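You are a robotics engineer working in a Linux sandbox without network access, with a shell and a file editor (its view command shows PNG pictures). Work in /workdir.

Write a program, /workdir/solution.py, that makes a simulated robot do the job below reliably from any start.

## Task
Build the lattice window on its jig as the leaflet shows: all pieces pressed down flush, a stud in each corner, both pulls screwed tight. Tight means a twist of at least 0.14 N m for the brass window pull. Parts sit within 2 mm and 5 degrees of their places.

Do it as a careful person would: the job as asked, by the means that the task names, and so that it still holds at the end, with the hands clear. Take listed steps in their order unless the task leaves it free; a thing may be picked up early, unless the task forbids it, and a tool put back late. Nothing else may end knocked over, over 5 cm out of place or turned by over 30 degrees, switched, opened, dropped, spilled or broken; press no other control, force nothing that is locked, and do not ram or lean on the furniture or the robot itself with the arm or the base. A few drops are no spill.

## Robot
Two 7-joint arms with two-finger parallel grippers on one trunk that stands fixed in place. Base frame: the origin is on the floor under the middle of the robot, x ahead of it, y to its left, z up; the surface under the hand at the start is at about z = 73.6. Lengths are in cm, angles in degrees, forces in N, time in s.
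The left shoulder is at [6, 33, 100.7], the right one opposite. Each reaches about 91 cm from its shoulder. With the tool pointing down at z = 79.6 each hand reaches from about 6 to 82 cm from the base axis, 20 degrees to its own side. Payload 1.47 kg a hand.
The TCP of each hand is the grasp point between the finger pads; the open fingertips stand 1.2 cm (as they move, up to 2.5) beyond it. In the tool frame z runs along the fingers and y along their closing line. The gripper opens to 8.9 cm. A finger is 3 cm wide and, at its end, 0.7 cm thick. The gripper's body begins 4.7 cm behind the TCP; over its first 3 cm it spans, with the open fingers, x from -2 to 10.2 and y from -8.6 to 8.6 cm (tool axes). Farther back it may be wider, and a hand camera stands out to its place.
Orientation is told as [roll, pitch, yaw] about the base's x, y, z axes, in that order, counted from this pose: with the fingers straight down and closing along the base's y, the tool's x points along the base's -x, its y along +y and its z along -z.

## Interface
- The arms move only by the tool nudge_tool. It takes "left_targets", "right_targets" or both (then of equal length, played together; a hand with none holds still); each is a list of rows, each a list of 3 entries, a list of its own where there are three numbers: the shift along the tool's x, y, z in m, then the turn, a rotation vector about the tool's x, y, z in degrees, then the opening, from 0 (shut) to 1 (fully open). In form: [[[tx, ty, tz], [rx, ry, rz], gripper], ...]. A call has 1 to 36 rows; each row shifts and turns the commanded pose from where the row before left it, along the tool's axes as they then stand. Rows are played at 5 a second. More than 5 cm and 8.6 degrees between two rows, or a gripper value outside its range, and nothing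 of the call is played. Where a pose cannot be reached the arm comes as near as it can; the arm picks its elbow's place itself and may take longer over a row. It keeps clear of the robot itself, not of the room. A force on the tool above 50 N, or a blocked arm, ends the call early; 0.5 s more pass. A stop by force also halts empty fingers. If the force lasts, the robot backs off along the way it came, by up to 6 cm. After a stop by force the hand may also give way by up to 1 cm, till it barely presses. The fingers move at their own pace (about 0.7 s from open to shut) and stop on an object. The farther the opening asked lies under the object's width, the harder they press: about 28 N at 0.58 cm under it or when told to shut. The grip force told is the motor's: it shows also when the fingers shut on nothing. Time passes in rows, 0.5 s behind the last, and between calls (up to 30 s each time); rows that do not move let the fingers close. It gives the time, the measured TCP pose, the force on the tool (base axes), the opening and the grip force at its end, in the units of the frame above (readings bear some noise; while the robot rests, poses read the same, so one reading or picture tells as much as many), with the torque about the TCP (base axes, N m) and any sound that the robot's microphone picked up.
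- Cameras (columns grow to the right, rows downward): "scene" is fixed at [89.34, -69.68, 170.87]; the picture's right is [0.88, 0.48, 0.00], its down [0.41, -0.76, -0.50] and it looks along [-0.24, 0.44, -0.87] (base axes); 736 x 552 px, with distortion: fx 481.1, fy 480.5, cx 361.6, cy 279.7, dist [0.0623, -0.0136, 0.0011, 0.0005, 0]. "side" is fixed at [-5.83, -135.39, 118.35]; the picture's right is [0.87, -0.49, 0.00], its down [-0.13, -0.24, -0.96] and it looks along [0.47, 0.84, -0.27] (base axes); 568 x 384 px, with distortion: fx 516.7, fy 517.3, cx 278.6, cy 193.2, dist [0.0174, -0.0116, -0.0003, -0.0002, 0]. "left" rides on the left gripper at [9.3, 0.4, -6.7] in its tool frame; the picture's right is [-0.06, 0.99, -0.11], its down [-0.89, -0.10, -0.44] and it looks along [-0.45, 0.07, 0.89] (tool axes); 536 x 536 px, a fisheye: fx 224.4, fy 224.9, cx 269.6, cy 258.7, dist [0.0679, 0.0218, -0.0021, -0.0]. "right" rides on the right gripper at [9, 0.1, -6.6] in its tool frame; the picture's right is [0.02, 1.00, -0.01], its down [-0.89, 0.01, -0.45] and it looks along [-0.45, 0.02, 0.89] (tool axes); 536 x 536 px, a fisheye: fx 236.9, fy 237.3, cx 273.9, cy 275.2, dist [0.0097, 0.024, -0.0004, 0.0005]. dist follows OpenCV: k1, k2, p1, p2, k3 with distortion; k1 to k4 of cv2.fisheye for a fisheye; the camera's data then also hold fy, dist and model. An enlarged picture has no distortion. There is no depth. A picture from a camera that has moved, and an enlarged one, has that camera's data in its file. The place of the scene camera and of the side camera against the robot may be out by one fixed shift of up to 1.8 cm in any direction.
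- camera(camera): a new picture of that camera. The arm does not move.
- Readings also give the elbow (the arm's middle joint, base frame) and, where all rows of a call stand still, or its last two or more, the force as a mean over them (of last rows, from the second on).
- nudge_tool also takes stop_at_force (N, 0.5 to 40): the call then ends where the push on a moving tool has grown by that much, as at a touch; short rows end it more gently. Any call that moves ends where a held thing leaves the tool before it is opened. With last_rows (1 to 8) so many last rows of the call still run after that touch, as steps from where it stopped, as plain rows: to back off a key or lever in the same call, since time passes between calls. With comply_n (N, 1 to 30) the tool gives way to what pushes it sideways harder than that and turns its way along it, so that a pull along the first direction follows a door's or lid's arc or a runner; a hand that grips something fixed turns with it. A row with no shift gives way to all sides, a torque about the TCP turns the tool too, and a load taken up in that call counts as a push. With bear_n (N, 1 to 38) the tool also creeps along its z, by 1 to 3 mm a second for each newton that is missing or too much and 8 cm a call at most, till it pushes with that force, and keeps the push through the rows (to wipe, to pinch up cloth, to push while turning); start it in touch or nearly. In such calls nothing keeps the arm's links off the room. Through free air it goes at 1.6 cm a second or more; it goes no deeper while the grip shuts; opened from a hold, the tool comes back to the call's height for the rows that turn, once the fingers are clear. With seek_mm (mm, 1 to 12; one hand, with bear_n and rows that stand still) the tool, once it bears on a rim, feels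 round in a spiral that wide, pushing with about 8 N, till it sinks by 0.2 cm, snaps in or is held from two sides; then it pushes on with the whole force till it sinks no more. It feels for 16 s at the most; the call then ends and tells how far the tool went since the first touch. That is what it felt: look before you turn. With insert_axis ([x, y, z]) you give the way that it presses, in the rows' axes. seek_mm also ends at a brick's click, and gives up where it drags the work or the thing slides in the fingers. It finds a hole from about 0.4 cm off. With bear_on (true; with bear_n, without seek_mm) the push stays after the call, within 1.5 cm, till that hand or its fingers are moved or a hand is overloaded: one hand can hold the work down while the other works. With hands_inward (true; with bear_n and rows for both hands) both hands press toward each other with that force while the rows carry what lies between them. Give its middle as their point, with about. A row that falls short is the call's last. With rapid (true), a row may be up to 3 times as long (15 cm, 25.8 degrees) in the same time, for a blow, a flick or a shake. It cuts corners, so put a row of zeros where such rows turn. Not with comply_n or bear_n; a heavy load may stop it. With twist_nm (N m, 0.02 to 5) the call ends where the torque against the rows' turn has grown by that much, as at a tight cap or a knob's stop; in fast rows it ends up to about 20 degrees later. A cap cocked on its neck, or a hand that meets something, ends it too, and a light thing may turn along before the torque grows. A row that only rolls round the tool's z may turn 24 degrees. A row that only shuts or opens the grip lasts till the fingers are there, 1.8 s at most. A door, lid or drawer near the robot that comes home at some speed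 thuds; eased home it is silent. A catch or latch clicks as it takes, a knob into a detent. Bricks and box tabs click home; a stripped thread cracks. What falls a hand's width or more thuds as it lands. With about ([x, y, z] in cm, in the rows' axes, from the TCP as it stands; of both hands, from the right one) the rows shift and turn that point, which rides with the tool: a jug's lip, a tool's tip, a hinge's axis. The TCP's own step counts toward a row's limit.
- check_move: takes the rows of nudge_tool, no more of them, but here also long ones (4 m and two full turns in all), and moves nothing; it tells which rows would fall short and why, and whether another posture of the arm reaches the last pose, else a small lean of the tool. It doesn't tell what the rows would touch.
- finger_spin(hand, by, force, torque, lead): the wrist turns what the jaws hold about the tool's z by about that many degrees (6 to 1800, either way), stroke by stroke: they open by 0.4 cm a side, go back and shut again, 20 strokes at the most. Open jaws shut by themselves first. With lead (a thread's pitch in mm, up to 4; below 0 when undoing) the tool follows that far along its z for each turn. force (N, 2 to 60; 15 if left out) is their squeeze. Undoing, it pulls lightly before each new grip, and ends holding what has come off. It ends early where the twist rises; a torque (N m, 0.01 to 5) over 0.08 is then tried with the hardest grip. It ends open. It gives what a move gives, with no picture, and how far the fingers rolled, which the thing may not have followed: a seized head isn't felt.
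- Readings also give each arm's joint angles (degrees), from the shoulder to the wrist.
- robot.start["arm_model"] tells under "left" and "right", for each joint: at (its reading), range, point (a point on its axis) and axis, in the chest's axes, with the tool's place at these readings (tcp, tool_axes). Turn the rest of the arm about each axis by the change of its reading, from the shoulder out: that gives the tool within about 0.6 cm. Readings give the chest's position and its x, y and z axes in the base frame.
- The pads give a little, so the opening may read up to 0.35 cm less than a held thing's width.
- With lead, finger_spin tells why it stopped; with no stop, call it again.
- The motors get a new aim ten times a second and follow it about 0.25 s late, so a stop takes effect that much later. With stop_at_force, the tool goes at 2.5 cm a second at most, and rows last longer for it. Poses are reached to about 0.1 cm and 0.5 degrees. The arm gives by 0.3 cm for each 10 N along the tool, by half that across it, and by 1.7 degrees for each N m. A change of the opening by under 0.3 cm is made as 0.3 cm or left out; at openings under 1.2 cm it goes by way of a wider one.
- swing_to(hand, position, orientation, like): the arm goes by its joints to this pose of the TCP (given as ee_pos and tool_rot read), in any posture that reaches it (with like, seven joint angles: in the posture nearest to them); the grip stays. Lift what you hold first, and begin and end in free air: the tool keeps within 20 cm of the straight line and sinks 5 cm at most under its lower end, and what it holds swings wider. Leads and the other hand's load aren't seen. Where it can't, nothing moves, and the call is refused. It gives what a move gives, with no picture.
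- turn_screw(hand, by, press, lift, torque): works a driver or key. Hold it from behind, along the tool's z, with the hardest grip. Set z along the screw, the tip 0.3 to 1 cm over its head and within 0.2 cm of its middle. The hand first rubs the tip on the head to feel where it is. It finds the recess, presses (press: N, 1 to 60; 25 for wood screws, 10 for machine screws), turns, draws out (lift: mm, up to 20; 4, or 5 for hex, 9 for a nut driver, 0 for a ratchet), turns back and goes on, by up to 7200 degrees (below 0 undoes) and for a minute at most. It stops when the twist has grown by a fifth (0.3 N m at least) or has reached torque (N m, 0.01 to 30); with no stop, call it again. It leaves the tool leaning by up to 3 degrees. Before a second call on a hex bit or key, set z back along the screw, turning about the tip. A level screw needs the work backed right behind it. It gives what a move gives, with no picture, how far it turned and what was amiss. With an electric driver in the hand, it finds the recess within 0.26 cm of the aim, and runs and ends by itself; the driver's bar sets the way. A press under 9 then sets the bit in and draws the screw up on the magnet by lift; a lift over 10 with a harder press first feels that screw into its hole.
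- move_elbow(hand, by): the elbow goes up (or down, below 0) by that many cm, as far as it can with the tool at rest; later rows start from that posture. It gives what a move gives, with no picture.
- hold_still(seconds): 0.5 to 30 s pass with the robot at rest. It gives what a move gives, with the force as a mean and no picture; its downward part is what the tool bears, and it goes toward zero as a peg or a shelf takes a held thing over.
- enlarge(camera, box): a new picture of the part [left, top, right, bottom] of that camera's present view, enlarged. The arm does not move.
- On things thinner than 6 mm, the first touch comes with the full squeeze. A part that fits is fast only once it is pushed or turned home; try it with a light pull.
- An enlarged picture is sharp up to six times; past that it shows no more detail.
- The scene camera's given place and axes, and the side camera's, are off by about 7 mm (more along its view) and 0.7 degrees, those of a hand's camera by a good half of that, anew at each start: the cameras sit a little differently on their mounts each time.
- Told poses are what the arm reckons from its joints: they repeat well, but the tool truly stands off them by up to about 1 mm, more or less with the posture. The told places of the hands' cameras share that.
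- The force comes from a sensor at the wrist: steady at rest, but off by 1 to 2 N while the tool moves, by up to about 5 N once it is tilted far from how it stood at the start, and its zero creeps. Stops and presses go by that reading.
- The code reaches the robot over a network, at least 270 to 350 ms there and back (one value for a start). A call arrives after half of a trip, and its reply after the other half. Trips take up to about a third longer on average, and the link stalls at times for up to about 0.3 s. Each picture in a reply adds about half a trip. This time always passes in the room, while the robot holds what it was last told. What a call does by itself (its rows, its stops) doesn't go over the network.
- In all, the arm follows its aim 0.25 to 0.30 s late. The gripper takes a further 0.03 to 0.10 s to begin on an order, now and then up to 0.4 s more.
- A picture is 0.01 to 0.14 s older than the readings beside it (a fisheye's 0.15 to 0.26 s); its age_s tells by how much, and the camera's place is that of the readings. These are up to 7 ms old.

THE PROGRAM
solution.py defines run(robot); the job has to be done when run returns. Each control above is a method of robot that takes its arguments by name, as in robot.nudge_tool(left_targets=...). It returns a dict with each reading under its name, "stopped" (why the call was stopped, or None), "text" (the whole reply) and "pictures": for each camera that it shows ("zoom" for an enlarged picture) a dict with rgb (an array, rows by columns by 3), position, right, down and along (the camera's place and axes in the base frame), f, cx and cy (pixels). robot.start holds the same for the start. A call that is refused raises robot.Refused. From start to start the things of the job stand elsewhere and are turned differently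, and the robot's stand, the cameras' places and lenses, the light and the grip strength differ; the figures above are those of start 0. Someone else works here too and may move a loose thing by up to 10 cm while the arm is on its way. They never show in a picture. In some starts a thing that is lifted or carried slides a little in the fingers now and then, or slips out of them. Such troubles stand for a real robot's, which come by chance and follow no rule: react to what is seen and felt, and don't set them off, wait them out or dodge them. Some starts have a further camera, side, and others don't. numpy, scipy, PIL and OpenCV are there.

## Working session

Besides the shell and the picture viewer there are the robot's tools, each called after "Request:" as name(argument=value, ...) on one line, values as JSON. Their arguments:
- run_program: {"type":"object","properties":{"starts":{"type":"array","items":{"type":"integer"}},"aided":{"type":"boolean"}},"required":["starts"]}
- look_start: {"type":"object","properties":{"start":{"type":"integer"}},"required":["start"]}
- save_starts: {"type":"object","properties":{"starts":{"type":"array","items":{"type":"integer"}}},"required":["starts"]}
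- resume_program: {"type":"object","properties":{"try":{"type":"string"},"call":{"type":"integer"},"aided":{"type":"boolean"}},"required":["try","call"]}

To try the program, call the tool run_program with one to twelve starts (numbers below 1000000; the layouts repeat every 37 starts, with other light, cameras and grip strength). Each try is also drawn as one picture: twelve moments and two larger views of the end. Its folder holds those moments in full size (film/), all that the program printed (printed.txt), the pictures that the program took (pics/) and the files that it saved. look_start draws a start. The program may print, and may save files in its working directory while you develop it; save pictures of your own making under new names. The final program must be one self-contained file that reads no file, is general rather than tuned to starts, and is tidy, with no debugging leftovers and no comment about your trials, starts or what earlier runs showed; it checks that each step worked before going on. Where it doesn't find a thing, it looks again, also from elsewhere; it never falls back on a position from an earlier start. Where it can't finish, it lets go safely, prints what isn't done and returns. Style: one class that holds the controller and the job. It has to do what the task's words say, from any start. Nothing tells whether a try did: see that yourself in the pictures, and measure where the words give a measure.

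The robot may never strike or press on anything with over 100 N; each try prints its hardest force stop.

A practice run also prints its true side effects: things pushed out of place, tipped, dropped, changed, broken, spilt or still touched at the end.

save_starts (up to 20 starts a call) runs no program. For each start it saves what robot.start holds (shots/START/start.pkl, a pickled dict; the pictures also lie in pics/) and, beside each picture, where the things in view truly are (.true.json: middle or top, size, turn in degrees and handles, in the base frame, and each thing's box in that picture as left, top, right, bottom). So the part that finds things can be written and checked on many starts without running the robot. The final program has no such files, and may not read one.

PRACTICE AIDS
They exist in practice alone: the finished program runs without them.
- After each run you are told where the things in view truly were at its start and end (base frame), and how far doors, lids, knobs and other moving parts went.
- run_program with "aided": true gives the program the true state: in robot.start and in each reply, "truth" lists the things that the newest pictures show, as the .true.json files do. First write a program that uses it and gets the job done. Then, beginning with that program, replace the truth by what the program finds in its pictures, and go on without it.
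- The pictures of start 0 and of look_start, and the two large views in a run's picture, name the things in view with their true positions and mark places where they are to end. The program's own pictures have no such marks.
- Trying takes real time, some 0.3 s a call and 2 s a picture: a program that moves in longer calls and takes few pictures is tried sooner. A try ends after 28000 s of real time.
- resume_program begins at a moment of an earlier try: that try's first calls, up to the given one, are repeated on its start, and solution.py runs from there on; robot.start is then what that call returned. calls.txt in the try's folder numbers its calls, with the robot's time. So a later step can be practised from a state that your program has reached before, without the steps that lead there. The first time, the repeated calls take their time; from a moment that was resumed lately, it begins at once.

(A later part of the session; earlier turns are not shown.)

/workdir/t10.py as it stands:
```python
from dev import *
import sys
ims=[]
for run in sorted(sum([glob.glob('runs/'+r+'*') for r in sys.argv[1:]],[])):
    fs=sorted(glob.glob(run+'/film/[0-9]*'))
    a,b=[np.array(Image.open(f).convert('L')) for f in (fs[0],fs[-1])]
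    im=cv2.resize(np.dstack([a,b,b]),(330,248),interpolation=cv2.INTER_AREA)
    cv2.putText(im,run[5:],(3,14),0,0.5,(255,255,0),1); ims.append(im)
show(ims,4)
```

Request:
run_program(starts=[50,42,43,46,47,48,51,52,53,54,55,56])

```text
start 50: the program ran to its end; ended at 1668 s after 787 calls; force stops 0; side effects: none; picture: runs/044_start50/film.png
truly, at the start (base frame, cm): long frame piece middle [66.4, 35.4, 74.7], turned 2.0 degrees; long frame piece middle [60.8, 22.8, 74.7], turned 5.0 degrees; long lattice bar middle [73.5, -47.0, 74.7], turned -171.0 degrees; long lattice bar middle [72.7, -32.4, 74.7], turned 175.0 degrees; long lattice bar middle [61.9, 49.5, 74.7], turned 22.0 degrees; short frame piece middle [63.7, -56.4, 74.7], turned -23.0 degrees; short frame piece middle [58.9, 29.6, 74.7], turned -3.0 degrees; short lattice bar middle [67.4, -26.5, 74.7], turned 3.0 degrees; short lattice bar middle [66.3, -36.4, 74.7], turned -5.0 degrees; short lattice bar middle [78.2, -41.0, 74.7], turned -1.0 degrees; short lattice bar middle [66.4, 17.6, 74.7], turned 11.0 degrees; short lattice bar middle [67.9, -19.7, 74.7], turned -177.0 degrees; iron corner stud middle [46.6, -2.9, 75.3], turned -34.0 degrees; iron corner stud middle [55.0, 10.8, 75.3], turned 98.0 degrees; iron corner stud middle [48.4, 16.4, 75.3], turned 93.0 degrees; iron corner stud middle [50.2, -20.2, 75.3], turned -16.0 degrees
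truly, at the end (base frame, cm): long frame piece middle [79.0, 0.0, 75.9], turned -85.0 degrees; long frame piece middle [59.4, -1.7, 75.9], turned -85.0 degrees; long lattice bar middle [64.6, -1.2, 75.9], turned -85.0 degrees; long lattice bar middle [69.2, -0.8, 75.9], turned -85.0 degrees; long lattice bar middle [73.8, -0.4, 75.9], turned -85.0 degrees; short frame piece middle [70.4, -14.5, 75.9], turned 5.0 degrees; short frame piece middle [68.0, 12.9, 75.9], turned 5.0 degrees; short lattice bar middle [69.6, -5.2, 75.9], turned 5.0 degrees; short lattice bar middle [70.0, -9.6, 75.9], turned 5.0 degrees; short lattice bar middle [68.8, 3.6, 75.9], turned 5.0 degrees; short lattice bar middle [68.4, 7.9, 75.9], turned 5.0 degrees; short lattice bar middle [69.2, -0.8, 75.9], turned -175.0 degrees; iron corner stud middle [58.2, 12.1, 76.7], turned -4.0 degrees; iron corner stud middle [80.2, -13.7, 76.7], turned 139.0 degrees; iron corner stud middle [77.8, 13.8, 76.7], turned 94.0 degrees; iron corner stud middle [60.7, -15.4, 76.7], turned -9.0 degrees
ealign [-0.19 -0.23  0.07]
The window is built.
                                                                                                                                                                                                                                                                                                                                                                                                                                                                                                                                                                                                                                                                                                                                                                                                                                                                                                                                                                                                                                                                                                                                                                                                                                                                                                                    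                                                                                                                                                                                                                                                                                                                                                                                                                                                                                                                                                                                                                                                                                                                                                                                                                                                                                                                                                                                                                                                                                                                                                                                                                              .

start 42: the program ran to its end; ended at 1488 s after 701 calls; force stops 0; side effects: none; picture: runs/044_start42/film.png
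truly, at the start (base frame, cm): long frame piece middle [55.8, 28.9, 75.1], turned -13.0 degrees; long frame piece middle [54.8, -57.9, 75.1], turned -3.0 degrees; long lattice bar middle [49.7, -51.2, 75.1], turned 165.0 degrees; long lattice bar middle [61.0, 21.2, 75.1], turned 2.0 degrees; long lattice bar middle [50.3, -36.9, 75.1], turned 179.0 degrees; short frame piece middle [48.3, -46.1, 75.1], turned 169.0 degrees; short frame piece middle [54.5, 7.0, 75.1], turned -172.0 degrees; short lattice bar middle [52.8, -31.6, 75.1], turned 173.0 degrees; short lattice bar middle [52.6, -40.0, 75.1], turned -180.0 degrees; short lattice bar middle [68.4, 34.3, 75.1], turned -29.0 degrees; short lattice bar middle [58.0, -73.6, 75.1], turned -26.0 degrees; short lattice bar middle [57.2, 15.3, 75.1], turned -177.0 degrees; iron corner stud middle [39.6, 17.3, 75.7], turned 159.0 degrees; iron corner stud middle [56.1, 11.6, 75.7], turned 141.0 degrees; iron corner stud middle [34.9, -11.4, 75.7], turned -7.0 degrees; iron corner stud middle [35.1, -17.4, 75.7], turned 102.0 degrees
truly, at the end (base frame, cm): long frame piece middle [47.3, -13.2, 76.3], turned -96.0 degrees; long frame piece middle [66.8, -15.2, 76.3], turned 84.0 degrees; long lattice bar middle [61.6, -14.7, 76.3], turned -96.0 degrees; long lattice bar middle [57.1, -14.2, 76.3], turned -96.0 degrees; long lattice bar middle [52.5, -13.7, 76.3], turned -96.0 degrees; short frame piece middle [55.7, -27.9, 76.3], turned 174.0 degrees; short frame piece middle [58.5, -0.5, 76.3], turned 174.0 degrees; short lattice bar middle [57.1, -14.2, 76.3], turned 174.0 degrees; short lattice bar middle [56.6, -18.6, 76.3], turned 174.0 degrees; short lattice bar middle [57.9, -5.5, 76.3], turned -6.0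 degrees; short lattice bar middle [56.1, -23.0, 76.3], turned -6.0 degrees; short lattice bar middle [57.5, -9.8, 76.3], turned 174.0 degrees; iron corner stud middle [65.5, -28.9, 77.1], turned 110.0 degrees; iron corner stud middle [48.7, 0.5, 77.1], turned 140.0 degrees; iron corner stud middle [68.2, -1.5, 77.1], turned -15.0 degrees; iron corner stud middle [45.9, -26.9, 77.1], turned 80.0 degrees
.01 [-1.0, -0.2, 0.1] None
The window is built.
                                                                                                                                                                                                                                                                                                                                                                                                                                                                                                                                                                                                                                                                                                                                                                                                                                                                                                                                                                                                                                                                                                                                                                                                                                                                                                                                                                                                                                                                                                                                                                                                                                                                                                                                                                                                                                                                                                                                                                                                                         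                                                                                                                                                                                                                                                                                                                                                                                                                                                                                                                         .

start 43: the program ran to its end; ended at 1768 s after 819 calls; force stops 0; side effects: none; picture: runs/044_start43/film.png
truly, at the start (base frame, cm): long frame piece middle [61.2, -41.0, 75.7], turned 35.0 degrees; long frame piece middle [52.6, 29.9, 75.7], turned 1.0 degrees; long lattice bar middle [55.0, 37.1, 75.7], turned -4.0 degrees; long lattice bar middle [55.8, 49.9, 75.7], turned 2.0 degrees; long lattice bar middle [58.7, 42.8, 75.7], turned 3.0 degrees; short frame piece middle [49.3, 22.5, 75.7], turned -167.0 degrees; short frame piece middle [55.8, -24.3, 75.7], turned -2.0 degrees; short lattice bar middle [60.1, -57.8, 75.7], turned -7.0 degrees; short lattice bar middle [55.2, -31.4, 75.7], turned -4.0 degrees; short lattice bar middle [35.7, -23.7, 75.7], turned -83.0 degrees; short lattice bar middle [61.6, -17.4, 75.7], turned -6.0 degrees; short lattice bar middle [42.3, -34.6, 75.7], turned -75.0 degrees; iron corner stud middle [55.9, 21.6, 76.3], turned -140.0 degrees; iron corner stud middle [35.4, 18.5, 76.3], turned -22.0 degrees; iron corner stud middle [35.8, -2.3, 76.3], turned -140.0 degrees; iron corner stud middle [44.7, -4.2, 76.3], turned -70.0 degrees
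truly, at the end (base frame, cm): long frame piece middle [48.3, 1.6, 76.9], turned 91.0 degrees; long frame piece middle [67.9, 2.0, 76.9], turned -89.0 degrees; long lattice bar middle [53.5, 1.8, 76.9], turned -89.0 degrees; long lattice bar middle [58.1, 1.9, 76.9], turned -89.0 degrees; long lattice bar middle [62.7, 2.0, 76.9], turned -89.0 degrees; short frame piece middle [57.8, 15.7, 76.9], turned -179.0 degrees; short frame piece middle [58.3, -11.9, 76.9], turned 1.0 degrees; short lattice bar middle [58.2, -6.9, 76.9], turned 1.0 degrees; short lattice bar middle [58.1, 1.9, 76.9], turned 1.0 degrees; short lattice bar middle [57.9, 10.7, 76.9], turned 1.0 degrees; short lattice bar middle [58.0, 6.3, 76.9], turned 1.0 degrees; short lattice bar middle [58.1, -2.5, 76.9], turned 1.0 degrees; iron corner stud middle [67.6, 15.8, 77.7], turned 79.0 degrees; iron corner stud middle [48.5, -12.1, 77.7], turned -47.0 degrees; iron corner stud middle [68.1, -11.7, 77.7], turned -152.0 degrees; iron corner stud middle [48.0, 15.5, 77.7], turned -44.0 degrees
ealign [-0.07  0.22 -0.21]
The window is built.
                                                                                                                                                                                                                                                                                                                                                                                                                                                                                                                                                                                                                                                                                                                                                                                                                                                                                                                                                                                                                                                                                                                                                                                                                                                                                                                      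                                                                                                                                                                                                                                                                                                                                                                                                                                                                                                                                                                                                                                                                                                                                                                                                                                                                                                                                                                                                                                                                                                                                                                                                                            .

start 46: the program ran to its end; ended at 1581 s after 712 calls; force stops 0; side effects: none; picture: runs/044_start46/film.png
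truly, at the start (base frame, cm): long frame piece middle [69.5, -55.5, 74.3], turned 5.0 degrees; long frame piece middle [62.0, 24.0, 74.3], turned -179.0 degrees; long lattice bar middle [84.2, -46.9, 74.3], turned -166.0 degrees; long lattice bar middle [67.9, 17.4, 74.3], turned -168.0 degrees; long lattice bar middle [66.3, 11.3, 74.3], turned -177.0 degrees; short frame piece middle [70.0, -61.5, 74.3], turned -179.0 degrees; short frame piece middle [60.2, 33.2, 74.3], turned -7.0 degrees; short lattice bar middle [45.0, -36.0, 74.3], turned 88.0 degrees; short lattice bar middle [62.7, -40.9, 74.3], turned -17.0 degrees; short lattice bar middle [61.5, 28.5, 74.3], turned -2.0 degrees; short lattice bar middle [63.7, -36.8, 74.3], turned 160.0 degrees; short lattice bar middle [63.3, -27.5, 74.3], turned -174.0 degrees; iron corner stud middle [47.7, 9.7, 74.9], turned 10.0 degrees; iron corner stud middle [52.2, -11.6, 74.9], turned -77.0 degrees; iron corner stud middle [52.5, -22.4, 74.9], turned -90.0 degrees; iron corner stud middle [50.4, 18.2, 74.9], turned -26.0 degrees
truly, at the end (base frame, cm): long frame piece middle [75.1, -8.1, 75.5], turned 92.0 degrees; long frame piece middle [55.4, -8.7, 75.5], turned 92.0 degrees; long lattice bar middle [69.9, -8.3, 75.5], turned -88.0 degrees; long lattice bar middle [65.3, -8.4, 75.5], turned 92.0 degrees; long lattice bar middle [60.7, -8.5, 75.5], turned 92.0 degrees; short frame piece middle [65.7, -22.2, 75.5], turned -179.0 degrees; short frame piece middle [64.9, 5.3, 75.5], turned 2.0 degrees; short lattice bar middle [65.3, -8.4, 75.5], turned -178.0 degrees; short lattice bar middle [65.5, -17.2, 75.5], turned 2.0 degrees; short lattice bar middle [65.0, 0.4, 75.5], turned 2.0 degrees;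 short lattice bar middle [65.4, -12.8, 75.5], turned -178.0 degrees; short lattice bar middle [65.1, -4.0, 75.5], turned -178.0 degrees; iron corner stud middle [55.1, 5.1, 76.3], turned -43.0 degrees; iron corner stud middle [75.5, -22.0, 76.3], turned -81.0 degrees; iron corner stud middle [74.7, 5.6, 76.3], turned -111.0 degrees; iron corner stud middle [55.9, -22.5, 76.3], turned -52.0 degrees
 0.0 [0.3, -0.5, 0.6] None
The window is built.
                                                                                                                                                                                                                                                                                                                                                                                                                                                                                                                                                                                                                                                                                                                                                                                                                                                                                                                                                                                                                                                                                                                                                                                                                                                                                                                                                                                                                                                                                                                                                                                                                                                                                                                                                                                                                                                                                                                                                                                                                              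                                                                                                                                                                                                                                                                                                                                                                                                                                                                                                                    .

start 47: the program ran to its end; ended at 1751 s after 775 calls; force stops 0; side effects: none; picture: runs/044_start47/film.png
truly, at the start (base frame, cm): long frame piece middle [65.0, 29.9, 74.3], turned 8.0 degrees; long frame piece middle [62.8, 35.2, 74.3], turned 10.0 degrees; long lattice bar middle [76.0, 49.5, 74.3], turned -171.0 degrees; long lattice bar middle [75.1, -37.9, 74.3], turned 1.0 degrees; long lattice bar middle [70.9, 58.1, 74.3], turned 165.0 degrees; short frame piece middle [71.9, -11.3, 74.3], turned 15.0 degrees; short frame piece middle [67.9, -27.0, 74.3], turned 179.0 degrees; short lattice bar middle [73.4, -22.8, 74.3], turned -8.0 degrees; short lattice bar middle [72.8, -16.4, 74.3], turned -173.0 degrees; short lattice bar middle [68.1, -31.9, 74.3], turned 6.0 degrees; short lattice bar middle [62.9, 40.8, 74.3], turned -175.0 degrees; short lattice bar middle [76.0, -45.3, 74.3], turned 160.0 degrees; iron corner stud middle [48.9, 6.1, 74.8], turned 35.0 degrees; iron corner stud middle [54.9, 16.1, 74.8], turned 174.0 degrees; iron corner stud middle [47.7, -2.9, 74.8], turned 93.0 degrees; iron corner stud middle [55.7, -13.2, 74.8], turned -107.0 degrees
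truly, at the end (base frame, cm): long frame piece middle [78.5, 9.6, 75.5], turned -85.0 degrees; long frame piece middle [58.9, 8.1, 75.5], turned -85.0 degrees; long lattice bar middle [73.3, 9.2, 75.5], turned 95.0 degrees; long lattice bar middle [64.1, 8.5, 75.5], turned 95.0 degrees; long lattice bar middle [68.7, 8.9, 75.5], turned -85.0 degrees; short frame piece middle [67.7, 22.6, 75.5], turned 4.0 degrees; short frame piece middle [69.8, -4.9, 75.5], turned -176.0 degrees; short lattice bar middle [68.7, 8.8, 75.5], turned 4.0 degrees; short lattice bar middle [68.4, 13.2, 75.5], turned -176.0 degrees; short lattice bar middle [69.1, 4.4, 75.5], turned 4.0 degrees; short lattice bar middle [68.0, 17.6, 75.5], turned -176.0 degrees; short lattice bar middle [69.4, 0.1, 75.5], turned -176.0 degrees; iron corner stud middle [79.6, -4.2, 76.2], turned 41.0 degrees; iron corner stud middle [77.4, 23.3, 76.2], turned 112.0 degrees; iron corner stud middle [60.0, -5.6, 76.2], turned 112.0 degrees; iron corner stud middle [57.9, 21.8, 76.2], turned -76.0 degrees
  realign [0.21 0.02 0.18]
The window is built.
                                                                                                                                                                                                                                                                                                                                                                                                                                                                                                                                                                                                                                                                                                                                                                                                                                                                                                                                                                                                                                                                                                                                                                                                                                                                                                                   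                                                                                                                                                                                                                                                                                                                                                                                                                                                                                                                                                                                                                                                                                                                                                                                                                                                                                                                                                                                                                                                                                                                                                                                                                               .

start 48: the program ran to its end; ended at 2248 s after 1110 calls; force stops 0; side effects: none; picture: runs/044_start48/film.png
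truly, at the start (base frame, cm): long frame piece middle [51.9, 18.6, 74.6], turned 2.0 degrees; long frame piece middle [51.8, 24.7, 74.6], turned -175.0 degrees; long lattice bar middle [55.1, 29.3, 74.6], turned 7.0 degrees; long lattice bar middle [55.2, -49.3, 74.6], turned -11.0 degrees; long lattice bar middle [65.8, -31.3, 74.6], turned -7.0 degrees; short frame piece middle [58.6, -22.7, 74.6], turned -12.0 degrees; short frame piece middle [53.1, 36.3, 74.6], turned 12.0 degrees; short lattice bar middle [54.2, -57.2, 74.6], turned 179.0 degrees; short lattice bar middle [62.5, 34.0, 74.6], turned 8.0 degrees; short lattice bar middle [56.7, -42.3, 74.6], turned 6.0 degrees; short lattice bar middle [59.0, -37.5, 74.6], turned 3.0 degrees; short lattice bar middle [65.5, -46.8, 74.6], turned 175.0 degrees; iron corner stud middle [38.2, -9.5, 75.2], turned 154.0 degrees; iron corner stud middle [37.6, -1.9, 75.2], turned 43.0 degrees; iron corner stud middle [36.6, 12.8, 75.2], turned 73.0 degrees; iron corner stud middle [53.6, -27.0, 75.2], turned 117.0 degrees
truly, at the end (base frame, cm): long frame piece middle [70.3, -1.5, 75.8], turned 93.0 degrees; long frame piece middle [50.7, -2.4, 75.8], turned 93.0 degrees; long lattice bar middle [60.5, -2.0, 75.8], turned -87.0 degrees; long lattice bar middle [55.9, -2.2, 75.8], turned 93.0 degrees; long lattice bar middle [65.1, -1.8, 75.8], turned 93.0 degrees; short frame piece middle [61.2, -15.7, 75.8], turned 3.0 degrees; short frame piece middle [59.9, 11.8, 75.8], turned 2.0 degrees; short lattice bar middle [60.9, -10.7, 75.8], turned -177.0 degrees; short lattice bar middle [60.1, 6.8, 75.8], turned 3.0 degrees; short lattice bar middle [60.5, -2.0, 75.8], turned 3.0 degrees; short lattice bar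 middle [60.3, 2.4, 75.8], turned 3.0 degrees; short lattice bar middle [60.7, -6.3, 75.8], turned -177.0 degrees; iron corner stud middle [50.1, 11.4, 76.6], turned 174.0 degrees; iron corner stud middle [71.0, -15.3, 76.6], turned 11.0 degrees; iron corner stud middle [69.7, 12.2, 76.6], turned 65.0 degrees; iron corner stud middle [51.4, -16.2, 76.6], turned 138.0 degrees
0.01 [-0.3, 1.4, 0.6] None
The window is built.
                                                                                                                                                                                                                                                                                                                                                                                                                                                                                                                                                                                                                                                                                                                                                                                                                                                                                                                                                                                                                                                                                                                                                                                                                                                                                                                                                                                                                                                                                                                                                                                                                                                                                                                                                                                                                                                                                                                                                                                                                                                      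                                                                                                                                                                                                                                                                                                                                                                                                                                                                                            .

start 51: the program ran to its end; ended at 1782 s after 794 calls; force stops 0; side effects: none; picture: runs/044_start51/film.png
truly, at the start (base frame, cm): long frame piece middle [63.4, -18.9, 74.6], turned -167.0 degrees; long frame piece middle [59.8, 27.2, 74.6], turned -6.0 degrees; long lattice bar middle [61.4, -53.7, 74.6], turned 166.0 degrees; long lattice bar middle [60.6, -39.5, 74.6], turned 173.0 degrees; long lattice bar middle [60.4, 49.5, 74.6], turned -170.0 degrees; short frame piece middle [72.9, -33.2, 74.6], turned -171.0 degrees; short frame piece middle [66.1, -29.5, 74.6], turned -172.0 degrees; short lattice bar middle [67.5, 34.2, 74.6], turned -173.0 degrees; short lattice bar middle [59.7, 21.4, 74.6], turned -174.0 degrees; short lattice bar middle [70.4, -23.6, 74.6], turned 1.0 degrees; short lattice bar middle [63.8, 38.2, 74.6], turned -177.0 degrees; short lattice bar middle [63.9, -47.0, 74.6], turned 2.0 degrees; iron corner stud middle [48.2, -14.5, 75.2], turned -79.0 degrees; iron corner stud middle [66.0, -14.3, 75.2], turned 40.0 degrees; iron corner stud middle [43.9, -5.7, 75.2], turned 161.0 degrees; iron corner stud middle [51.2, 5.2, 75.2], turned -155.0 degrees
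truly, at the end (base frame, cm): long frame piece middle [55.2, 2.2, 75.8], turned -88.0 degrees; long frame piece middle [74.8, 3.1, 75.8], turned -88.0 degrees; long lattice bar middle [65.0, 2.7, 75.8], turned -88.0 degrees; long lattice bar middle [60.4, 2.5, 75.8], turned -88.0 degrees; long lattice bar middle [69.6, 2.9, 75.8], turned 92.0 degrees; short frame piece middle [65.6, -11.1, 75.8], turned -178.0 degrees; short frame piece middle [64.4, 16.5, 75.8], turned -178.0 degrees; short lattice bar middle [64.8, 7.1, 75.8], turned -177.0 degrees; short lattice bar middle [64.9, 2.7, 75.8], turned -177.0 degrees; short lattice bar middle [65.1, -1.7, 75.8], turned 2.0 degrees; short lattice bar middle [64.6, 11.4, 75.8], turned -177.0 degrees; short lattice bar middle [65.3, -6.1, 75.8], turned 2.0 degrees; iron corner stud middle [55.8, -11.5, 76.6], turned -49.0 degrees; iron corner stud middle [75.4, -10.7, 76.6], turned -31.0 degrees; iron corner stud middle [74.2, 16.8, 76.6], turned -142.0 degrees; iron corner stud middle [54.6, 16.1, 76.6], turned -118.0 degrees
-0.0 [0.6, 0.6, -0.2] None
The window is built.
                                                                                                                                                                                                                                                                                                                                                                                                                                                                                                                                                                                                                                                                                                                                                                                                                                                                                                                                                                                                                                                                                                                                                                                                                                                                                                        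                                                                                                                                                                                                                                                                                                                                                                                                                                                                                                                                                                                                                                                                                                                                                                                                                                                                                                                                                                                                                                                                                                                                                                                                                                          .

start 52: the program ran to its end; ended at 1549 s after 714 calls; force stops 0; side effects: none; picture: runs/044_start52/film.png
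truly, at the start (base frame, cm): long frame piece middle [58.3, -64.8, 75.8], turned 1.0 degrees; long frame piece middle [56.7, 35.2, 75.8], turned 171.0 degrees; long lattice bar middle [59.4, 17.0, 75.8], turned 1.0 degrees; long lattice bar middle [58.1, 21.3, 75.8], turned -1.0 degrees; long lattice bar middle [52.7, -70.4, 75.8], turned -173.0 degrees; short frame piece middle [55.7, -33.8, 75.8], turned 1.0 degrees; short frame piece middle [58.5, -42.0, 75.8], turned -2.0 degrees; short lattice bar middle [61.3, -49.9, 75.8], turned -1.0 degrees; short lattice bar middle [54.2, 6.2, 75.8], turned 175.0 degrees; short lattice bar middle [54.6, -54.0, 75.8], turned -7.0 degrees; short lattice bar middle [51.5, -58.3, 75.8], turned -11.0 degrees; short lattice bar middle [59.7, 12.2, 75.8], turned -177.0 degrees; iron corner stud middle [42.0, 17.5, 76.3], turned 144.0 degrees; iron corner stud middle [38.7, -18.8, 76.3], turned 17.0 degrees; iron corner stud middle [39.0, -36.1, 76.3], turned -41.0 degrees; iron corner stud middle [47.3, -18.6, 76.3], turned -59.0 degrees
truly, at the end (base frame, cm): long frame piece middle [70.5, -15.8, 77.0], turned 86.0 degrees; long frame piece middle [50.9, -14.5, 77.0], turned 86.0 degrees; long lattice bar middle [65.3, -15.4, 77.0], turned 86.0 degrees; long lattice bar middle [56.1, -14.8, 77.0], turned -94.0 degrees; long lattice bar middle [60.7, -15.1, 77.0], turned -94.0 degrees; short frame piece middle [61.6, -1.4, 77.0], turned -4.0 degrees; short frame piece middle [59.8, -28.9, 77.0], turned -4.0 degrees; short lattice bar middle [60.7, -15.1, 77.0], turned -4.0 degrees; short lattice bar middle [61.0, -10.7, 77.0], turned 176.0 degrees; short lattice bar middle [60.4, -19.5, 77.0], turned -4.0 degrees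; short lattice bar middle [60.1, -23.9, 77.0], turned -4.0 degrees; short lattice bar middle [61.2, -6.3, 77.0], turned 176.0 degrees; iron corner stud middle [51.8, -0.7, 77.7], turned 149.0 degrees; iron corner stud middle [69.6, -29.6, 77.7], turned 12.0 degrees; iron corner stud middle [50.0, -28.2, 77.7], turned -32.0 degrees; iron corner stud middle [71.3, -2.0, 77.7], turned -23.0 degrees
 0.0 [0.9, -0.3, 1.0] None
The window is built.
                                                                                                                                                                                                                                                                                                                                                                                                                                                                                                                                                                                                                                                                                                                                                                                                                                                                                                                                                                                                                                                                                                                                                                                                                                                                                                                                                                                                                                                                                                                                                                                                                                                                                                                                                                                                                                                                                                                                                                                                                                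                                                                                                                                                                                                                                                                                                                                                                                                                                                                                                                  .

start 53: the program ran to its end; ended at 1635 s after 744 calls; force stops 0; side effects: none; picture: runs/044_start53/film.png
truly, at the start (base frame, cm): long frame piece middle [68.4, 25.3, 74.0], turned 0.0 degrees; long frame piece middle [64.5, 30.4, 74.0], turned 0.0 degrees; long lattice bar middle [49.9, -31.6, 74.0], turned 91.0 degrees; long lattice bar middle [67.7, -45.4, 74.0], turned -167.0 degrees; long lattice bar middle [69.8, -24.8, 74.0], turned -169.0 degrees; short frame piece middle [66.5, -19.5, 74.0], turned 16.0 degrees; short frame piece middle [68.1, -39.5, 74.0], turned -174.0 degrees; short lattice bar middle [67.4, 34.4, 74.0], turned 2.0 degrees; short lattice bar middle [80.9, -29.4, 74.0], turned 9.0 degrees; short lattice bar middle [69.4, -56.1, 74.0], turned 178.0 degrees; short lattice bar middle [71.6, 53.2, 74.0], turned -160.0 degrees; short lattice bar middle [67.9, 39.7, 74.0], turned -2.0 degrees; iron corner stud middle [47.7, -5.1, 74.5], turned 117.0 degrees; iron corner stud middle [53.8, -15.5, 74.5], turned -175.0 degrees; iron corner stud middle [49.9, 25.2, 74.5], turned 76.0 degrees; iron corner stud middle [68.2, -34.6, 74.5], turned -39.0 degrees
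truly, at the end (base frame, cm): long frame piece middle [60.3, 3.5, 75.2], turned -88.0 degrees; long frame piece middle [79.9, 4.3, 75.2], turned -88.0 degrees; long lattice bar middle [74.7, 4.1, 75.2], turned 92.0 degrees; long lattice bar middle [65.5, 3.7, 75.2], turned -88.0 degrees; long lattice bar middle [70.1, 3.9, 75.2], turned -88.0 degrees; short frame piece middle [69.6, 17.7, 75.2], turned 2.0 degrees; short frame piece middle [70.7, -9.9, 75.2], turned -178.0 degrees; short lattice bar middle [70.1, 3.9, 75.2], turned 2.0 degrees; short lattice bar middle [70.3, -0.5, 75.2], turned 2.0 degrees; short lattice bar middle [70.5, -4.9, 75.2], turned -178.0 degrees; short lattice bar middle [70.0, 8.3, 75.2], turned -178.0 degrees; short lattice bar middle [69.8, 12.7, 75.2], turned 2.0 degrees; iron corner stud middle [79.4, 18.0, 75.9], turned 167.0 degrees; iron corner stud middle [59.8, 17.3, 75.9], turned -146.0 degrees; iron corner stud middle [80.5, -9.5, 75.9], turned 30.0 degrees; iron corner stud middle [60.9, -10.2, 75.9], turned -38.0 degrees
0.01 [-0.3, 0.5, 0.3] None
The window is built.
                                                                                                                                                                                                                                                                                                                                                                                                                                                                                                                                                                                                                                                                                                                                                                                                                                                                                                                                                                                                                                                                                                                                                                                                                                                                                                                  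                                                                                                                                                                                                                                                                                                                                                                                                                                                                                                                                                                                                                                                                                                                                                                                                                                                                                                                                                                                                                                                                                                                                                                                                                                .

start 54: the program ran to its end; ended at 1617 s after 706 calls; force stops 0; side effects: none; picture: runs/044_start54/film.png
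truly, at the start (base frame, cm): long frame piece middle [61.5, 7.9, 74.1], turned -3.0 degrees; long frame piece middle [66.4, 32.0, 74.1], turned -4.0 degrees; long lattice bar middle [58.0, -65.6, 74.1], turned -9.0 degrees; long lattice bar middle [64.1, 17.3, 74.1], turned 169.0 degrees; long lattice bar middle [72.5, 42.2, 74.1], turned 12.0 degrees; short frame piece middle [77.2, -51.7, 74.1], turned -11.0 degrees; short frame piece middle [64.5, -40.9, 74.1], turned 178.0 degrees; short lattice bar middle [62.7, -36.1, 74.1], turned 173.0 degrees; short lattice bar middle [59.6, -46.5, 74.1], turned 6.0 degrees; short lattice bar middle [63.9, 22.7, 74.1], turned 163.0 degrees; short lattice bar middle [57.8, -30.5, 74.1], turned 170.0 degrees; short lattice bar middle [61.6, -57.6, 74.1], turned 14.0 degrees; iron corner stud middle [46.0, -11.7, 74.7], turned 21.0 degrees; iron corner stud middle [48.6, -36.5, 74.7], turned -22.0 degrees; iron corner stud middle [43.9, -15.7, 74.7], turned 42.0 degrees; iron corner stud middle [45.9, -40.2, 74.7], turned -77.0 degrees
truly, at the end (base frame, cm): long frame piece middle [76.6, -11.6, 75.3], turned 88.0 degrees; long frame piece middle [57.0, -10.9, 75.3], turned -92.0 degrees; long lattice bar middle [71.4, -11.4, 75.3], turned -92.0 degrees; long lattice bar middle [62.2, -11.1, 75.3], turned 88.0 degrees; long lattice bar middle [66.8, -11.2, 75.3], turned -92.0 degrees; short frame piece middle [67.3, 2.6, 75.3], turned -2.0 degrees; short frame piece middle [66.4, -25.0, 75.3], turned 178.0 degrees; short lattice bar middle [66.8, -11.2, 75.3], turned 178.0 degrees; short lattice bar middle [66.7, -15.6, 75.3], turned -2.0 degrees; short lattice bar middle [67.1, -2.5, 75.3], turned 178.0 degrees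; short lattice bar middle [67.0, -6.8, 75.3], turned 178.0 degrees; short lattice bar middle [66.5, -20.0, 75.3], turned -2.0 degrees; iron corner stud middle [77.1, 2.2, 76.1], turned 167.0 degrees; iron corner stud middle [76.2, -25.4, 76.1], turned -13.0 degrees; iron corner stud middle [57.5, 2.9, 76.1], turned 53.0 degrees; iron corner stud middle [56.6, -24.7, 76.1], turned -49.0 degrees
ealign [-0.35 -0.24 -0.1 ]
The window is built.
                                                                                                                                                                                                                                                                                                                                                                                                                                                                                                                                                                                                                                                                                                                                                                                                                                                                                                                                                                                                                                                                                                                                                                                                                                                                                                                                                                                                                                                                                                                                                                                                                                                                                                                                                                                                                                                                                                                                                                                                                                  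                                                                                                                                                                                                                                                                                                                                                                                                                                                                                                                .

start 55: the program ran to its end; ended at 1616 s after 712 calls; force stops 0; side effects: none; picture: runs/044_start55/film.png
truly, at the start (base frame, cm): long frame piece middle [58.3, -35.4, 73.9], turned 179.0 degrees; long frame piece middle [61.8, 25.0, 73.9], turned -4.0 degrees; long lattice bar middle [63.9, 30.9, 73.9], turned 2.0 degrees; long lattice bar middle [65.4, -27.5, 73.9], turned -6.0 degrees; long lattice bar middle [68.8, 49.8, 73.9], turned 34.0 degrees; short frame piece middle [54.8, -41.1, 73.9], turned -175.0 degrees; short frame piece middle [67.1, 35.4, 73.9], turned 177.0 degrees; short lattice bar middle [63.7, -31.6, 73.9], turned 0.0 degrees; short lattice bar middle [57.1, 19.6, 73.9], turned -173.0 degrees; short lattice bar middle [65.8, -18.9, 73.9], turned 4.0 degrees; short lattice bar middle [69.8, -54.0, 73.9], turned -2.0 degrees; short lattice bar middle [59.0, -47.2, 73.9], turned 9.0 degrees; iron corner stud middle [44.9, -6.3, 74.5], turned 67.0 degrees; iron corner stud middle [51.5, -21.0, 74.5], turned -79.0 degrees; iron corner stud middle [44.1, -13.2, 74.5], turned -140.0 degrees; iron corner stud middle [43.4, 11.5, 74.5], turned -79.0 degrees
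truly, at the end (base frame, cm): long frame piece middle [76.6, -0.8, 75.1], turned -90.0 degrees; long frame piece middle [57.0, -0.7, 75.1], turned -90.0 degrees; long lattice bar middle [62.2, -0.7, 75.1], turned -90.0 degrees; long lattice bar middle [71.4, -0.8, 75.1], turned 90.0 degrees; long lattice bar middle [66.8, -0.7, 75.1], turned -90.0 degrees; short frame piece middle [66.8, -14.5, 75.1], turned 180.0 degrees; short frame piece middle [66.9, 13.1, 75.1], turned 179.0 degrees; short lattice bar middle [66.8, -0.7, 75.1], turned 0.0 degrees; short lattice bar middle [66.9, 8.1, 75.1], turned 180.0 degrees; short lattice bar middle [66.9, 3.7, 75.1], turned 0.0 degrees; short lattice bar middle [66.8, -9.5, 75.1], turned 0.0 degrees; short lattice bar middle [66.8, -5.1, 75.1], turned 0.0 degrees; iron corner stud middle [76.6, -14.6, 75.9], turned 81.0 degrees; iron corner stud middle [57.1, 13.1, 75.9], turned -46.0 degrees; iron corner stud middle [57.0, -14.5, 75.9], turned -147.0 degrees; iron corner stud middle [76.7, 13.0, 75.9], turned -47.0 degrees
.08 [-0.7, -0.3, 0.5] None
The window is built.
                                                                                                                                                                                                                                                                                                                                                                                                                                                                                                                                                                                                                                                                                                                                                                                                                                                                                                                                                                                                                                                                                                                                                                                                                                                                                                              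                                                                                                                                                                                                                                                                                                                                                                                                                                                                                                                                                                                                                                                                                                                                                                                                                                                                                                                                                                                                                                                                                                                                                                                                                                    .

start 56: the program ran to its end; ended at 1548 s after 680 calls; force stops 0; side effects: none; picture: runs/044_start56/film.png
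truly, at the start (base frame, cm): long frame piece middle [60.8, 31.6, 75.7], turned -7.0 degrees; long frame piece middle [64.3, 50.9, 75.7], turned -180.0 degrees; long lattice bar middle [58.9, 62.1, 75.7], turned 12.0 degrees; long lattice bar middle [58.4, 45.2, 75.7], turned 3.0 degrees; long lattice bar middle [77.1, -37.6, 75.7], turned 177.0 degrees; short frame piece middle [50.2, -20.2, 75.7], turned -91.0 degrees; short frame piece middle [73.1, 42.0, 75.7], turned -166.0 degrees; short lattice bar middle [65.1, -21.8, 75.7], turned 6.0 degrees; short lattice bar middle [69.8, -25.6, 75.7], turned 11.0 degrees; short lattice bar middle [75.9, -47.6, 75.7], turned 4.0 degrees; short lattice bar middle [69.3, -31.6, 75.7], turned -1.0 degrees; short lattice bar middle [65.7, -16.8, 75.7], turned -5.0 degrees; iron corner stud middle [51.5, 37.1, 76.3], turned -22.0 degrees; iron corner stud middle [66.9, 27.2, 76.3], turned -63.0 degrees; iron corner stud middle [53.4, 4.0, 76.3], turned 177.0 degrees; iron corner stud middle [61.1, -11.2, 76.3], turned -6.0 degrees
truly, at the end (base frame, cm): long frame piece middle [57.4, 9.0, 76.9], turned -84.0 degrees; long frame piece middle [76.9, 10.9, 76.9], turned 96.0 degrees; long lattice bar middle [71.8, 10.4, 76.9], turned -84.0 degrees; long lattice bar middle [67.2, 9.9, 76.9], turned -84.0 degrees; long lattice bar middle [62.6, 9.5, 76.9], turned -84.0 degrees; short frame piece middle [68.6, -3.8, 76.9], turned 5.0 degrees; short frame piece middle [65.9, 23.7, 76.9], turned -175.0 degrees; short lattice bar middle [66.7, 14.3, 76.9], turned 6.0 degrees; short lattice bar middle [67.2, 9.9, 76.9], turned 6.0 degrees; short lattice bar middle [68.0, 1.2, 76.9], turned 6.0 degrees; short lattice bar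 middle [67.6, 5.6, 76.9], turned 6.0 degrees; short lattice bar middle [66.3, 18.7, 76.9], turned 6.0 degrees; iron corner stud middle [56.1, 22.7, 77.7], turned -37.0 degrees; iron corner stud middle [78.3, -2.9, 77.7], turned -19.0 degrees; iron corner stud middle [75.6, 24.6, 77.7], turned 163.0 degrees; iron corner stud middle [58.8, -4.7, 77.7], turned -75.0 degrees
01 [-1.3, -0.3, -0.2] None
The window is built.
                                                                                                                                                                                                                                                                                                                                                                                                                                                                                                                                                                                                                                                                                                                                                                                                                                                                                                                                                                                                                                                                                                                                                                                                                                                                                                                                                                                                                                                                                                                                                                                                                                                                                                                                                                                                                                                                                                                                                                                                                                                         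                                                                                                                                                                                                                                                                                                                                                                                                                                                                                         .
```

```bash
cd /workdir; cat sm.sh; for d in runs/044_*; do echo "== $d"; grep -E "SETBACK|STOP|twist of|SOUND|DRAG|PUT BACK|LODGED|SLID|THERE|refused|DETOUR|handed" $d/printed.txt | cut -c1-150; grep -B1 "twist of" $d/printed.txt | grep stroke | tr '\n' ' '; echo; done
```

```text
#!/bin/bash
# summary of anomalies
for d in /workdir/runs/$1*; do echo "== $(basename $d)"; grep -v '^[ .]*$' $d/printed.txt | awk '/SETBACK/{print prev} /SETBACK|PUT|STOP|SLID|SOUGHT|screwed|built|missing \[\(|handed|Error/{print; next} /lowered left/{if ($4>0.8) print} /press/{for(i=1;i<NF;i++) if($i=="proud" && ($(i+1)>0.12||$(i+1)<-0.22)) print} {prev=$0}' | cut -c1-${2:-110} | head -${3:-30}; done
== runs/044_start42
[321]   DETOUR -12.0 [2.7 2.7] [3. 3.]
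[847]   SLID [ 0.47  0.   -1.46] [-0.   10.21  0.  ] 0.67
A pull was turned up to a twist of 0.24 N m.
A pull was turned up to a twist of 0.35 N m.
[1255]   stroke 1080.4 0.24 [1464]   stroke 1076.7 0.35 
== runs/044_start43
[307]   STOP stopped in row 6 (left hand): the held thing left the tool; the commanded pose is now the  [56.95 20.14  8.98] [ 10.81 -15.94  -1.23]
[307] SETBACK 1
[791]   SLID [-0.06 -0.   -0.06] [ 0.    1.9  -0.13] 1.0
A pull was turned up to a twist of 0.36 N m.
A pull was turned up to a twist of 0.29 N m.
[1520]   stroke 1076.4 0.36 [1746]   stroke 1095.5 0.29 
== runs/044_start46
[252]   DETOUR -15.0 [2.7 2.7] [3. 3.]
[300] SETBACK 1
[425]   DETOUR -18.0 [-0.76  2.03] [0.11 3.  ]
[604]   DETOUR -3.0 [2.7 2.7] [3. 3.]
[1144]   THERE? stud 163 0.48
A pull was turned up to a twist of 0.32 N m.
A pull was turned up to a twist of 0.24 N m.
[1336]   stroke 1080.5 0.32 [1557]   stroke 1081.1 0.24 
== runs/044_start47
[346]   DETOUR -3.0 [2.7 2.7] [3. 3.]
[398]   STOP stopped in row 6 (left hand): the held thing left the tool; the commanded pose is now the  [68.77 58.7   7.95] [-0.01  0.02 -0.01]
[398] SETBACK 1
[510]   STOP the pose is out of reach [69.84 -0.64  9.02] [ 0.31 -2.77 -1.6 ]
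[512]   STOP the pose is out of reach [69.88 -0.78  8.45] [ 0.27 -2.63 -5.05]
[513] SETBACK 2
[651]   DETOUR -3.0 [2.7 2.7] [3. 3.]
A pull was turned up to a twist of 0.29 N m.
A pull was turned up to a twist of 0.31 N m.
[1509]   stroke 1079.9 0.29 [1724]   stroke 1080.8 0.31 
== runs/044_start48
[497]   DETOUR -3.0 [2.7 2.7] [3. 3.]
[1148] SETBACK 1
[1347] SETBACK 2
[1584] SETBACK 3
A pull was turned up to a twist of 0.41 N m.
A pull was turned up to a twist of 0.24 N m.
[2014]   stroke 1078.8 0.41 [2223]   stroke 1081.4 0.24 
== runs/044_start50
[484] SETBACK 1
[1023]   THERE? stud 151 0.5
[1176]   THERE? stud 149 0.48
A pull was turned up to a twist of 0.28 N m.
A pull was turned up to a twist of 0.49 N m.
[1376]   stroke 1081.4 0.28 [1645]   stroke 1078.9 0.49 
== runs/044_start51
[1167] SETBACK 1
[1234] SETBACK 2
A pull was turned up to a twist of 0.53 N m.
A pull was turned up to a twist of 0.36 N m.
[1544]   stroke 1078.3 0.53 [1759]   stroke 1081.3 0.36 
== runs/044_start52
A pull was turned up to a twist of 0.32 N m.
[1336]   THERE? stud 97 0.41
A pull was turned up to a twist of 0.24 N m.
[1321]   stroke 1080.5 0.32 [1525]   stroke 1080.9 0.24 
== runs/044_start53
A pull was turned up to a twist of 0.44 N m.
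A pull was turned up to a twist of 0.40 N m.
[1386]   stroke 1096.41 0.44 [1610]   stroke 1076.9 0.4 
== runs/044_start54
[831]   STOP stopped in row 6 (left hand): the held thing left the tool; the commanded pose is now the  [65.71 22.19  8.61] [-0.02 -0.02 -0.1 ]
[831] SETBACK 1
A pull was turned up to a twist of 0.24 N m.
A pull was turned up to a twist of 0.42 N m.
[1356]   stroke 1081.0 0.24 [1594]   stroke 1098.11 0.42 
== runs/044_start55
[442]   DETOUR -3.0 [2.7 2.7] [2.89 3.  ]
[852] SETBACK 1
A pull was turned up to a twist of 0.25 N m.
[1375]   THERE? stud 89 0.49
A pull was turned up to a twist of 0.37 N m.
[1360]   stroke 1080.8 0.25 [1593]   stroke 1089.2 0.37 
== runs/044_start56
[294]   DETOUR -12.0 [2.7 2.7] [2.98 3.  ]
A pull was turned up to a twist of 0.24 N m.
A pull was turned up to a twist of 0.39 N m.
[1310]   stroke 1081.6 0.24 [1525]   stroke 1074.4 0.39 
```

```bash
cd /workdir && python3 t10.py 044 2>&1 | tail -14
```

```text
(no output)
```

```bash
cd /workdir && w(){ echo "== $1"; awk -v a=$2 -v b=$3 '{t=$1; gsub(/[\[\]]/,"",t); if (t+0>=a && t+0<=b) print}' runs/044_start$1/printed.txt | grep -v realign | cut -c1-170; }; w 47 380 600; w 48 1110 1680
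```

```text
== 47
[380] plan long lattice bar 0.26 [0. 0. 0.] 0
[380] take long lattice bar left [2.2  0.   0.45] 0 2.8
[395]   closed  1.19 [-0.02 -0.02 -0.03]
[398]   STOP stopped in row 6 (left hand): the held thing left the tool; the commanded pose is now the  [68.77 58.7   7.95] [-0.01  0.02 -0.01]
[398] SETBACK 1
[434] leaflet 0.4 86.31 -4.02 0.0
[434]   wood short frame piece [ 71.96 -11.29  73.37] 15.26 [0.65]
[450] inspect piece long lattice bar [70.83 58.11 74.26] [0.88 0.39 0.61 0.32 0.88 0.74 0.4  0.46 0.63 0.62 0.31 0.47] -> 0 [ 0. -0.  1.] view 65
[464] inspect pull [53.6  -0.32  3.96] [0. 0. 1.] 0.79 views 68
[464] survey missing [] views 55
[464] plan long lattice bar 0.26 [0. 0. 0.] 0
[464] take long lattice bar left [2.2  0.   0.45] 0 2.8
[482]   closed  1.19 [ 0.01 -0.01 -0.08]
[489]   in hand [0.05 0.   0.  ] [ 0.    0.   -0.02] 1.0
[489]   jig seen [ 0.03 -0.02  0.01] [-0.01 -0.03 -0.08] 0.81
[498]   lowered left -0.08 [ 0.01 -0.06] [-0.1, -1.2, 1.9] None
[510]   STOP the pose is out of reach [69.84 -0.64  9.02] [ 0.31 -2.77 -1.6 ]
[512]   STOP the pose is out of reach [69.88 -0.78  8.45] [ 0.27 -2.63 -5.05]
[512]   press left [ -0.  -11.5   1.8] pitch 10.0 proud 2.83 [0.4, 0.6, 0.9] None
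[513] SETBACK 2
[550] leaflet 0.4 86.31 -4.02 0.0
[550]   wood short frame piece [ 71.95 -11.28  73.42] 15.23 [0.66]
[550]   wood long lattice bar [68.61  8.81 73.44] 94.6 [0.58]
[550]   wood long lattice bar [68.67  8.85 74.68] 94.52 [0.96 0.96 0.56 0.75 0.75 0.73 0.46 0.96]
[567] inspect piece long lattice bar [68.7   8.85 75.57] [0.33 0.07 0.48 0.08 0.94 0.59 0.45 0.73 0.72 0.36 0.4  0.67] -> 0 [-0. -0.  1.] view 84
[578] inspect pull [53.6  -0.32  3.95] [0. 0. 1.] 0.79 views 87
[578] survey missing [] views 74
[578] plan long lattice bar 0.67 [0. 0. 0.] 0
[578] take long lattice bar left [2.2  0.   0.45] 0 2.8
[593]   closed  1.19 [-0.01 -0.01 -0.04]
== 48
[1125]   closed  1.55 [-0.03  0.05 -0.04]
[1130]   in hand [ 0.05 -0.02 -0.06] [-0.03  1.43  0.  ] 1.0
[1130]   hole [ 0.   -0.06  0.  ] 1.0 view 130
[1136]   lowered [-0.01  0.07  0.01] of 1.23 [0.6, 0.7, -0.8]
[1144]   press right [ -9.8  -13.8    3.25] pitch 0.0 proud -0.11 [-0.2, 0.2, 0.9] None
[1148] SETBACK 1
[1183] leaflet 0.4 75.92 0.89 6.0
[1196] inspect stud [36.57 12.68  2.29] [ 0.34  0.39 -0.86] 0.83 views 142
[1210] inspect stud [57.86 -9.59  3.05] [-0.92  0.21  0.34] 0.44 views 145
[1219] inspect stud [53.16 -5.01  3.55] [-0.78 -0.32  0.53] 0.3 views 148
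[1234] inspect stud [77.11 23.46  2.15] [-0.8  -0.37 -0.48] 0.51 views 151
[1247] inspect stud [54.16 -9.88  2.4 ] [ 0.93  0.19 -0.33] 0.45 views 154
[1247] survey missing [('stud', 1)] views 132
[1285] leaflet 0.4 75.92 0.89 6.0
[1298] inspect stud [36.6  12.68  2.27] [ 0.34  0.38 -0.86] 0.84 views 167
[1309] inspect stud [77.36 23.48  2.25] [-0.78 -0.4  -0.49] 0.5 views 170
[1327] inspect stud [57.76 -9.5   3.14] [-0.1  -0.55 -0.83] 0.43 views 173
[1337] inspect stud [52.88 -5.29  3.26] [-0.84  0.28  0.47] 0.63 views 176
[1347] inspect stud [53.32 -9.69  3.35] [-0.73  0.17  0.67] 0.36 views 179
[1347] survey missing [('stud', 1)] views 157
[1347] SETBACK 2
[1385] leaflet 0.4 75.92 0.89 6.0
[1398] inspect stud [36.56 12.66  2.33] [ 0.33  0.45 -0.83] 0.83 views 192
[1411] inspect stud [53.22 -9.73  3.34] [-0.62  0.26  0.74] 0.38 views 195
[1421] inspect stud [52.96 -5.22  3.15] [-0.84  0.22  0.5 ] 0.57 views 198
[1440] inspect stud [77.2  23.36  2.22] [-0.79 -0.46 -0.4 ] 0.47 views 201
[1450] inspect stud [52.51  3.37  2.8 ] [-0.99  0.13  0.07] 0.46 views 204
[1460] inspect stud [57.2  -1.05  2.19] [-0.25  0.14  0.96] 0.32 views 207
[1476] inspect stud [57.52 -5.19  2.76] [-0.29  0.01  0.96] 0.34 views 210
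[1476] survey missing [('stud', 1)] views 182
[1513] leaflet 0.4 75.92 0.89 6.0
[1526] inspect stud [36.57 12.65  2.35] [ 0.4   0.41 -0.82] 0.82 views 223
[1536] inspect stud [77.65 23.86  2.44] [-0.91 -0.21 -0.36] 0.59 views 226
[1555] inspect stud [52.96 -5.25  3.1 ] [-0.87  0.24  0.44] 0.63 views 229
[1565] inspect stud [57.78 -9.51  2.82] [-0.48 -0.28  0.83] 0.33 views 232
[1574] inspect stud [52.56  3.33  2.89] [-0.95  0.15  0.27] 0.44 views 235
[1584] inspect stud [52.8  -1.03  2.81] [-0.91  0.17  0.37] 0.43 views 238
[1584] survey missing [('stud', 1)] views 213
[1584] SETBACK 3
[1620] leaflet 0.4 75.92 0.89 6.0
[1633] inspect stud [36.6  12.67  2.3 ] [ 0.34  0.37 -0.86] 0.83 views 251
[1643] inspect stud [77.21 23.43  2.2 ] [-0.78 -0.41 -0.47] 0.49 views 254
[1662] inspect stud [68.32 -9.3   2.3 ] [ 0.97  0.17 -0.19] 0.44 views 257
[1672] inspect stud [53.24 -9.83  3.04] [-0.95  0.1   0.3 ] 0.4 views 260
```

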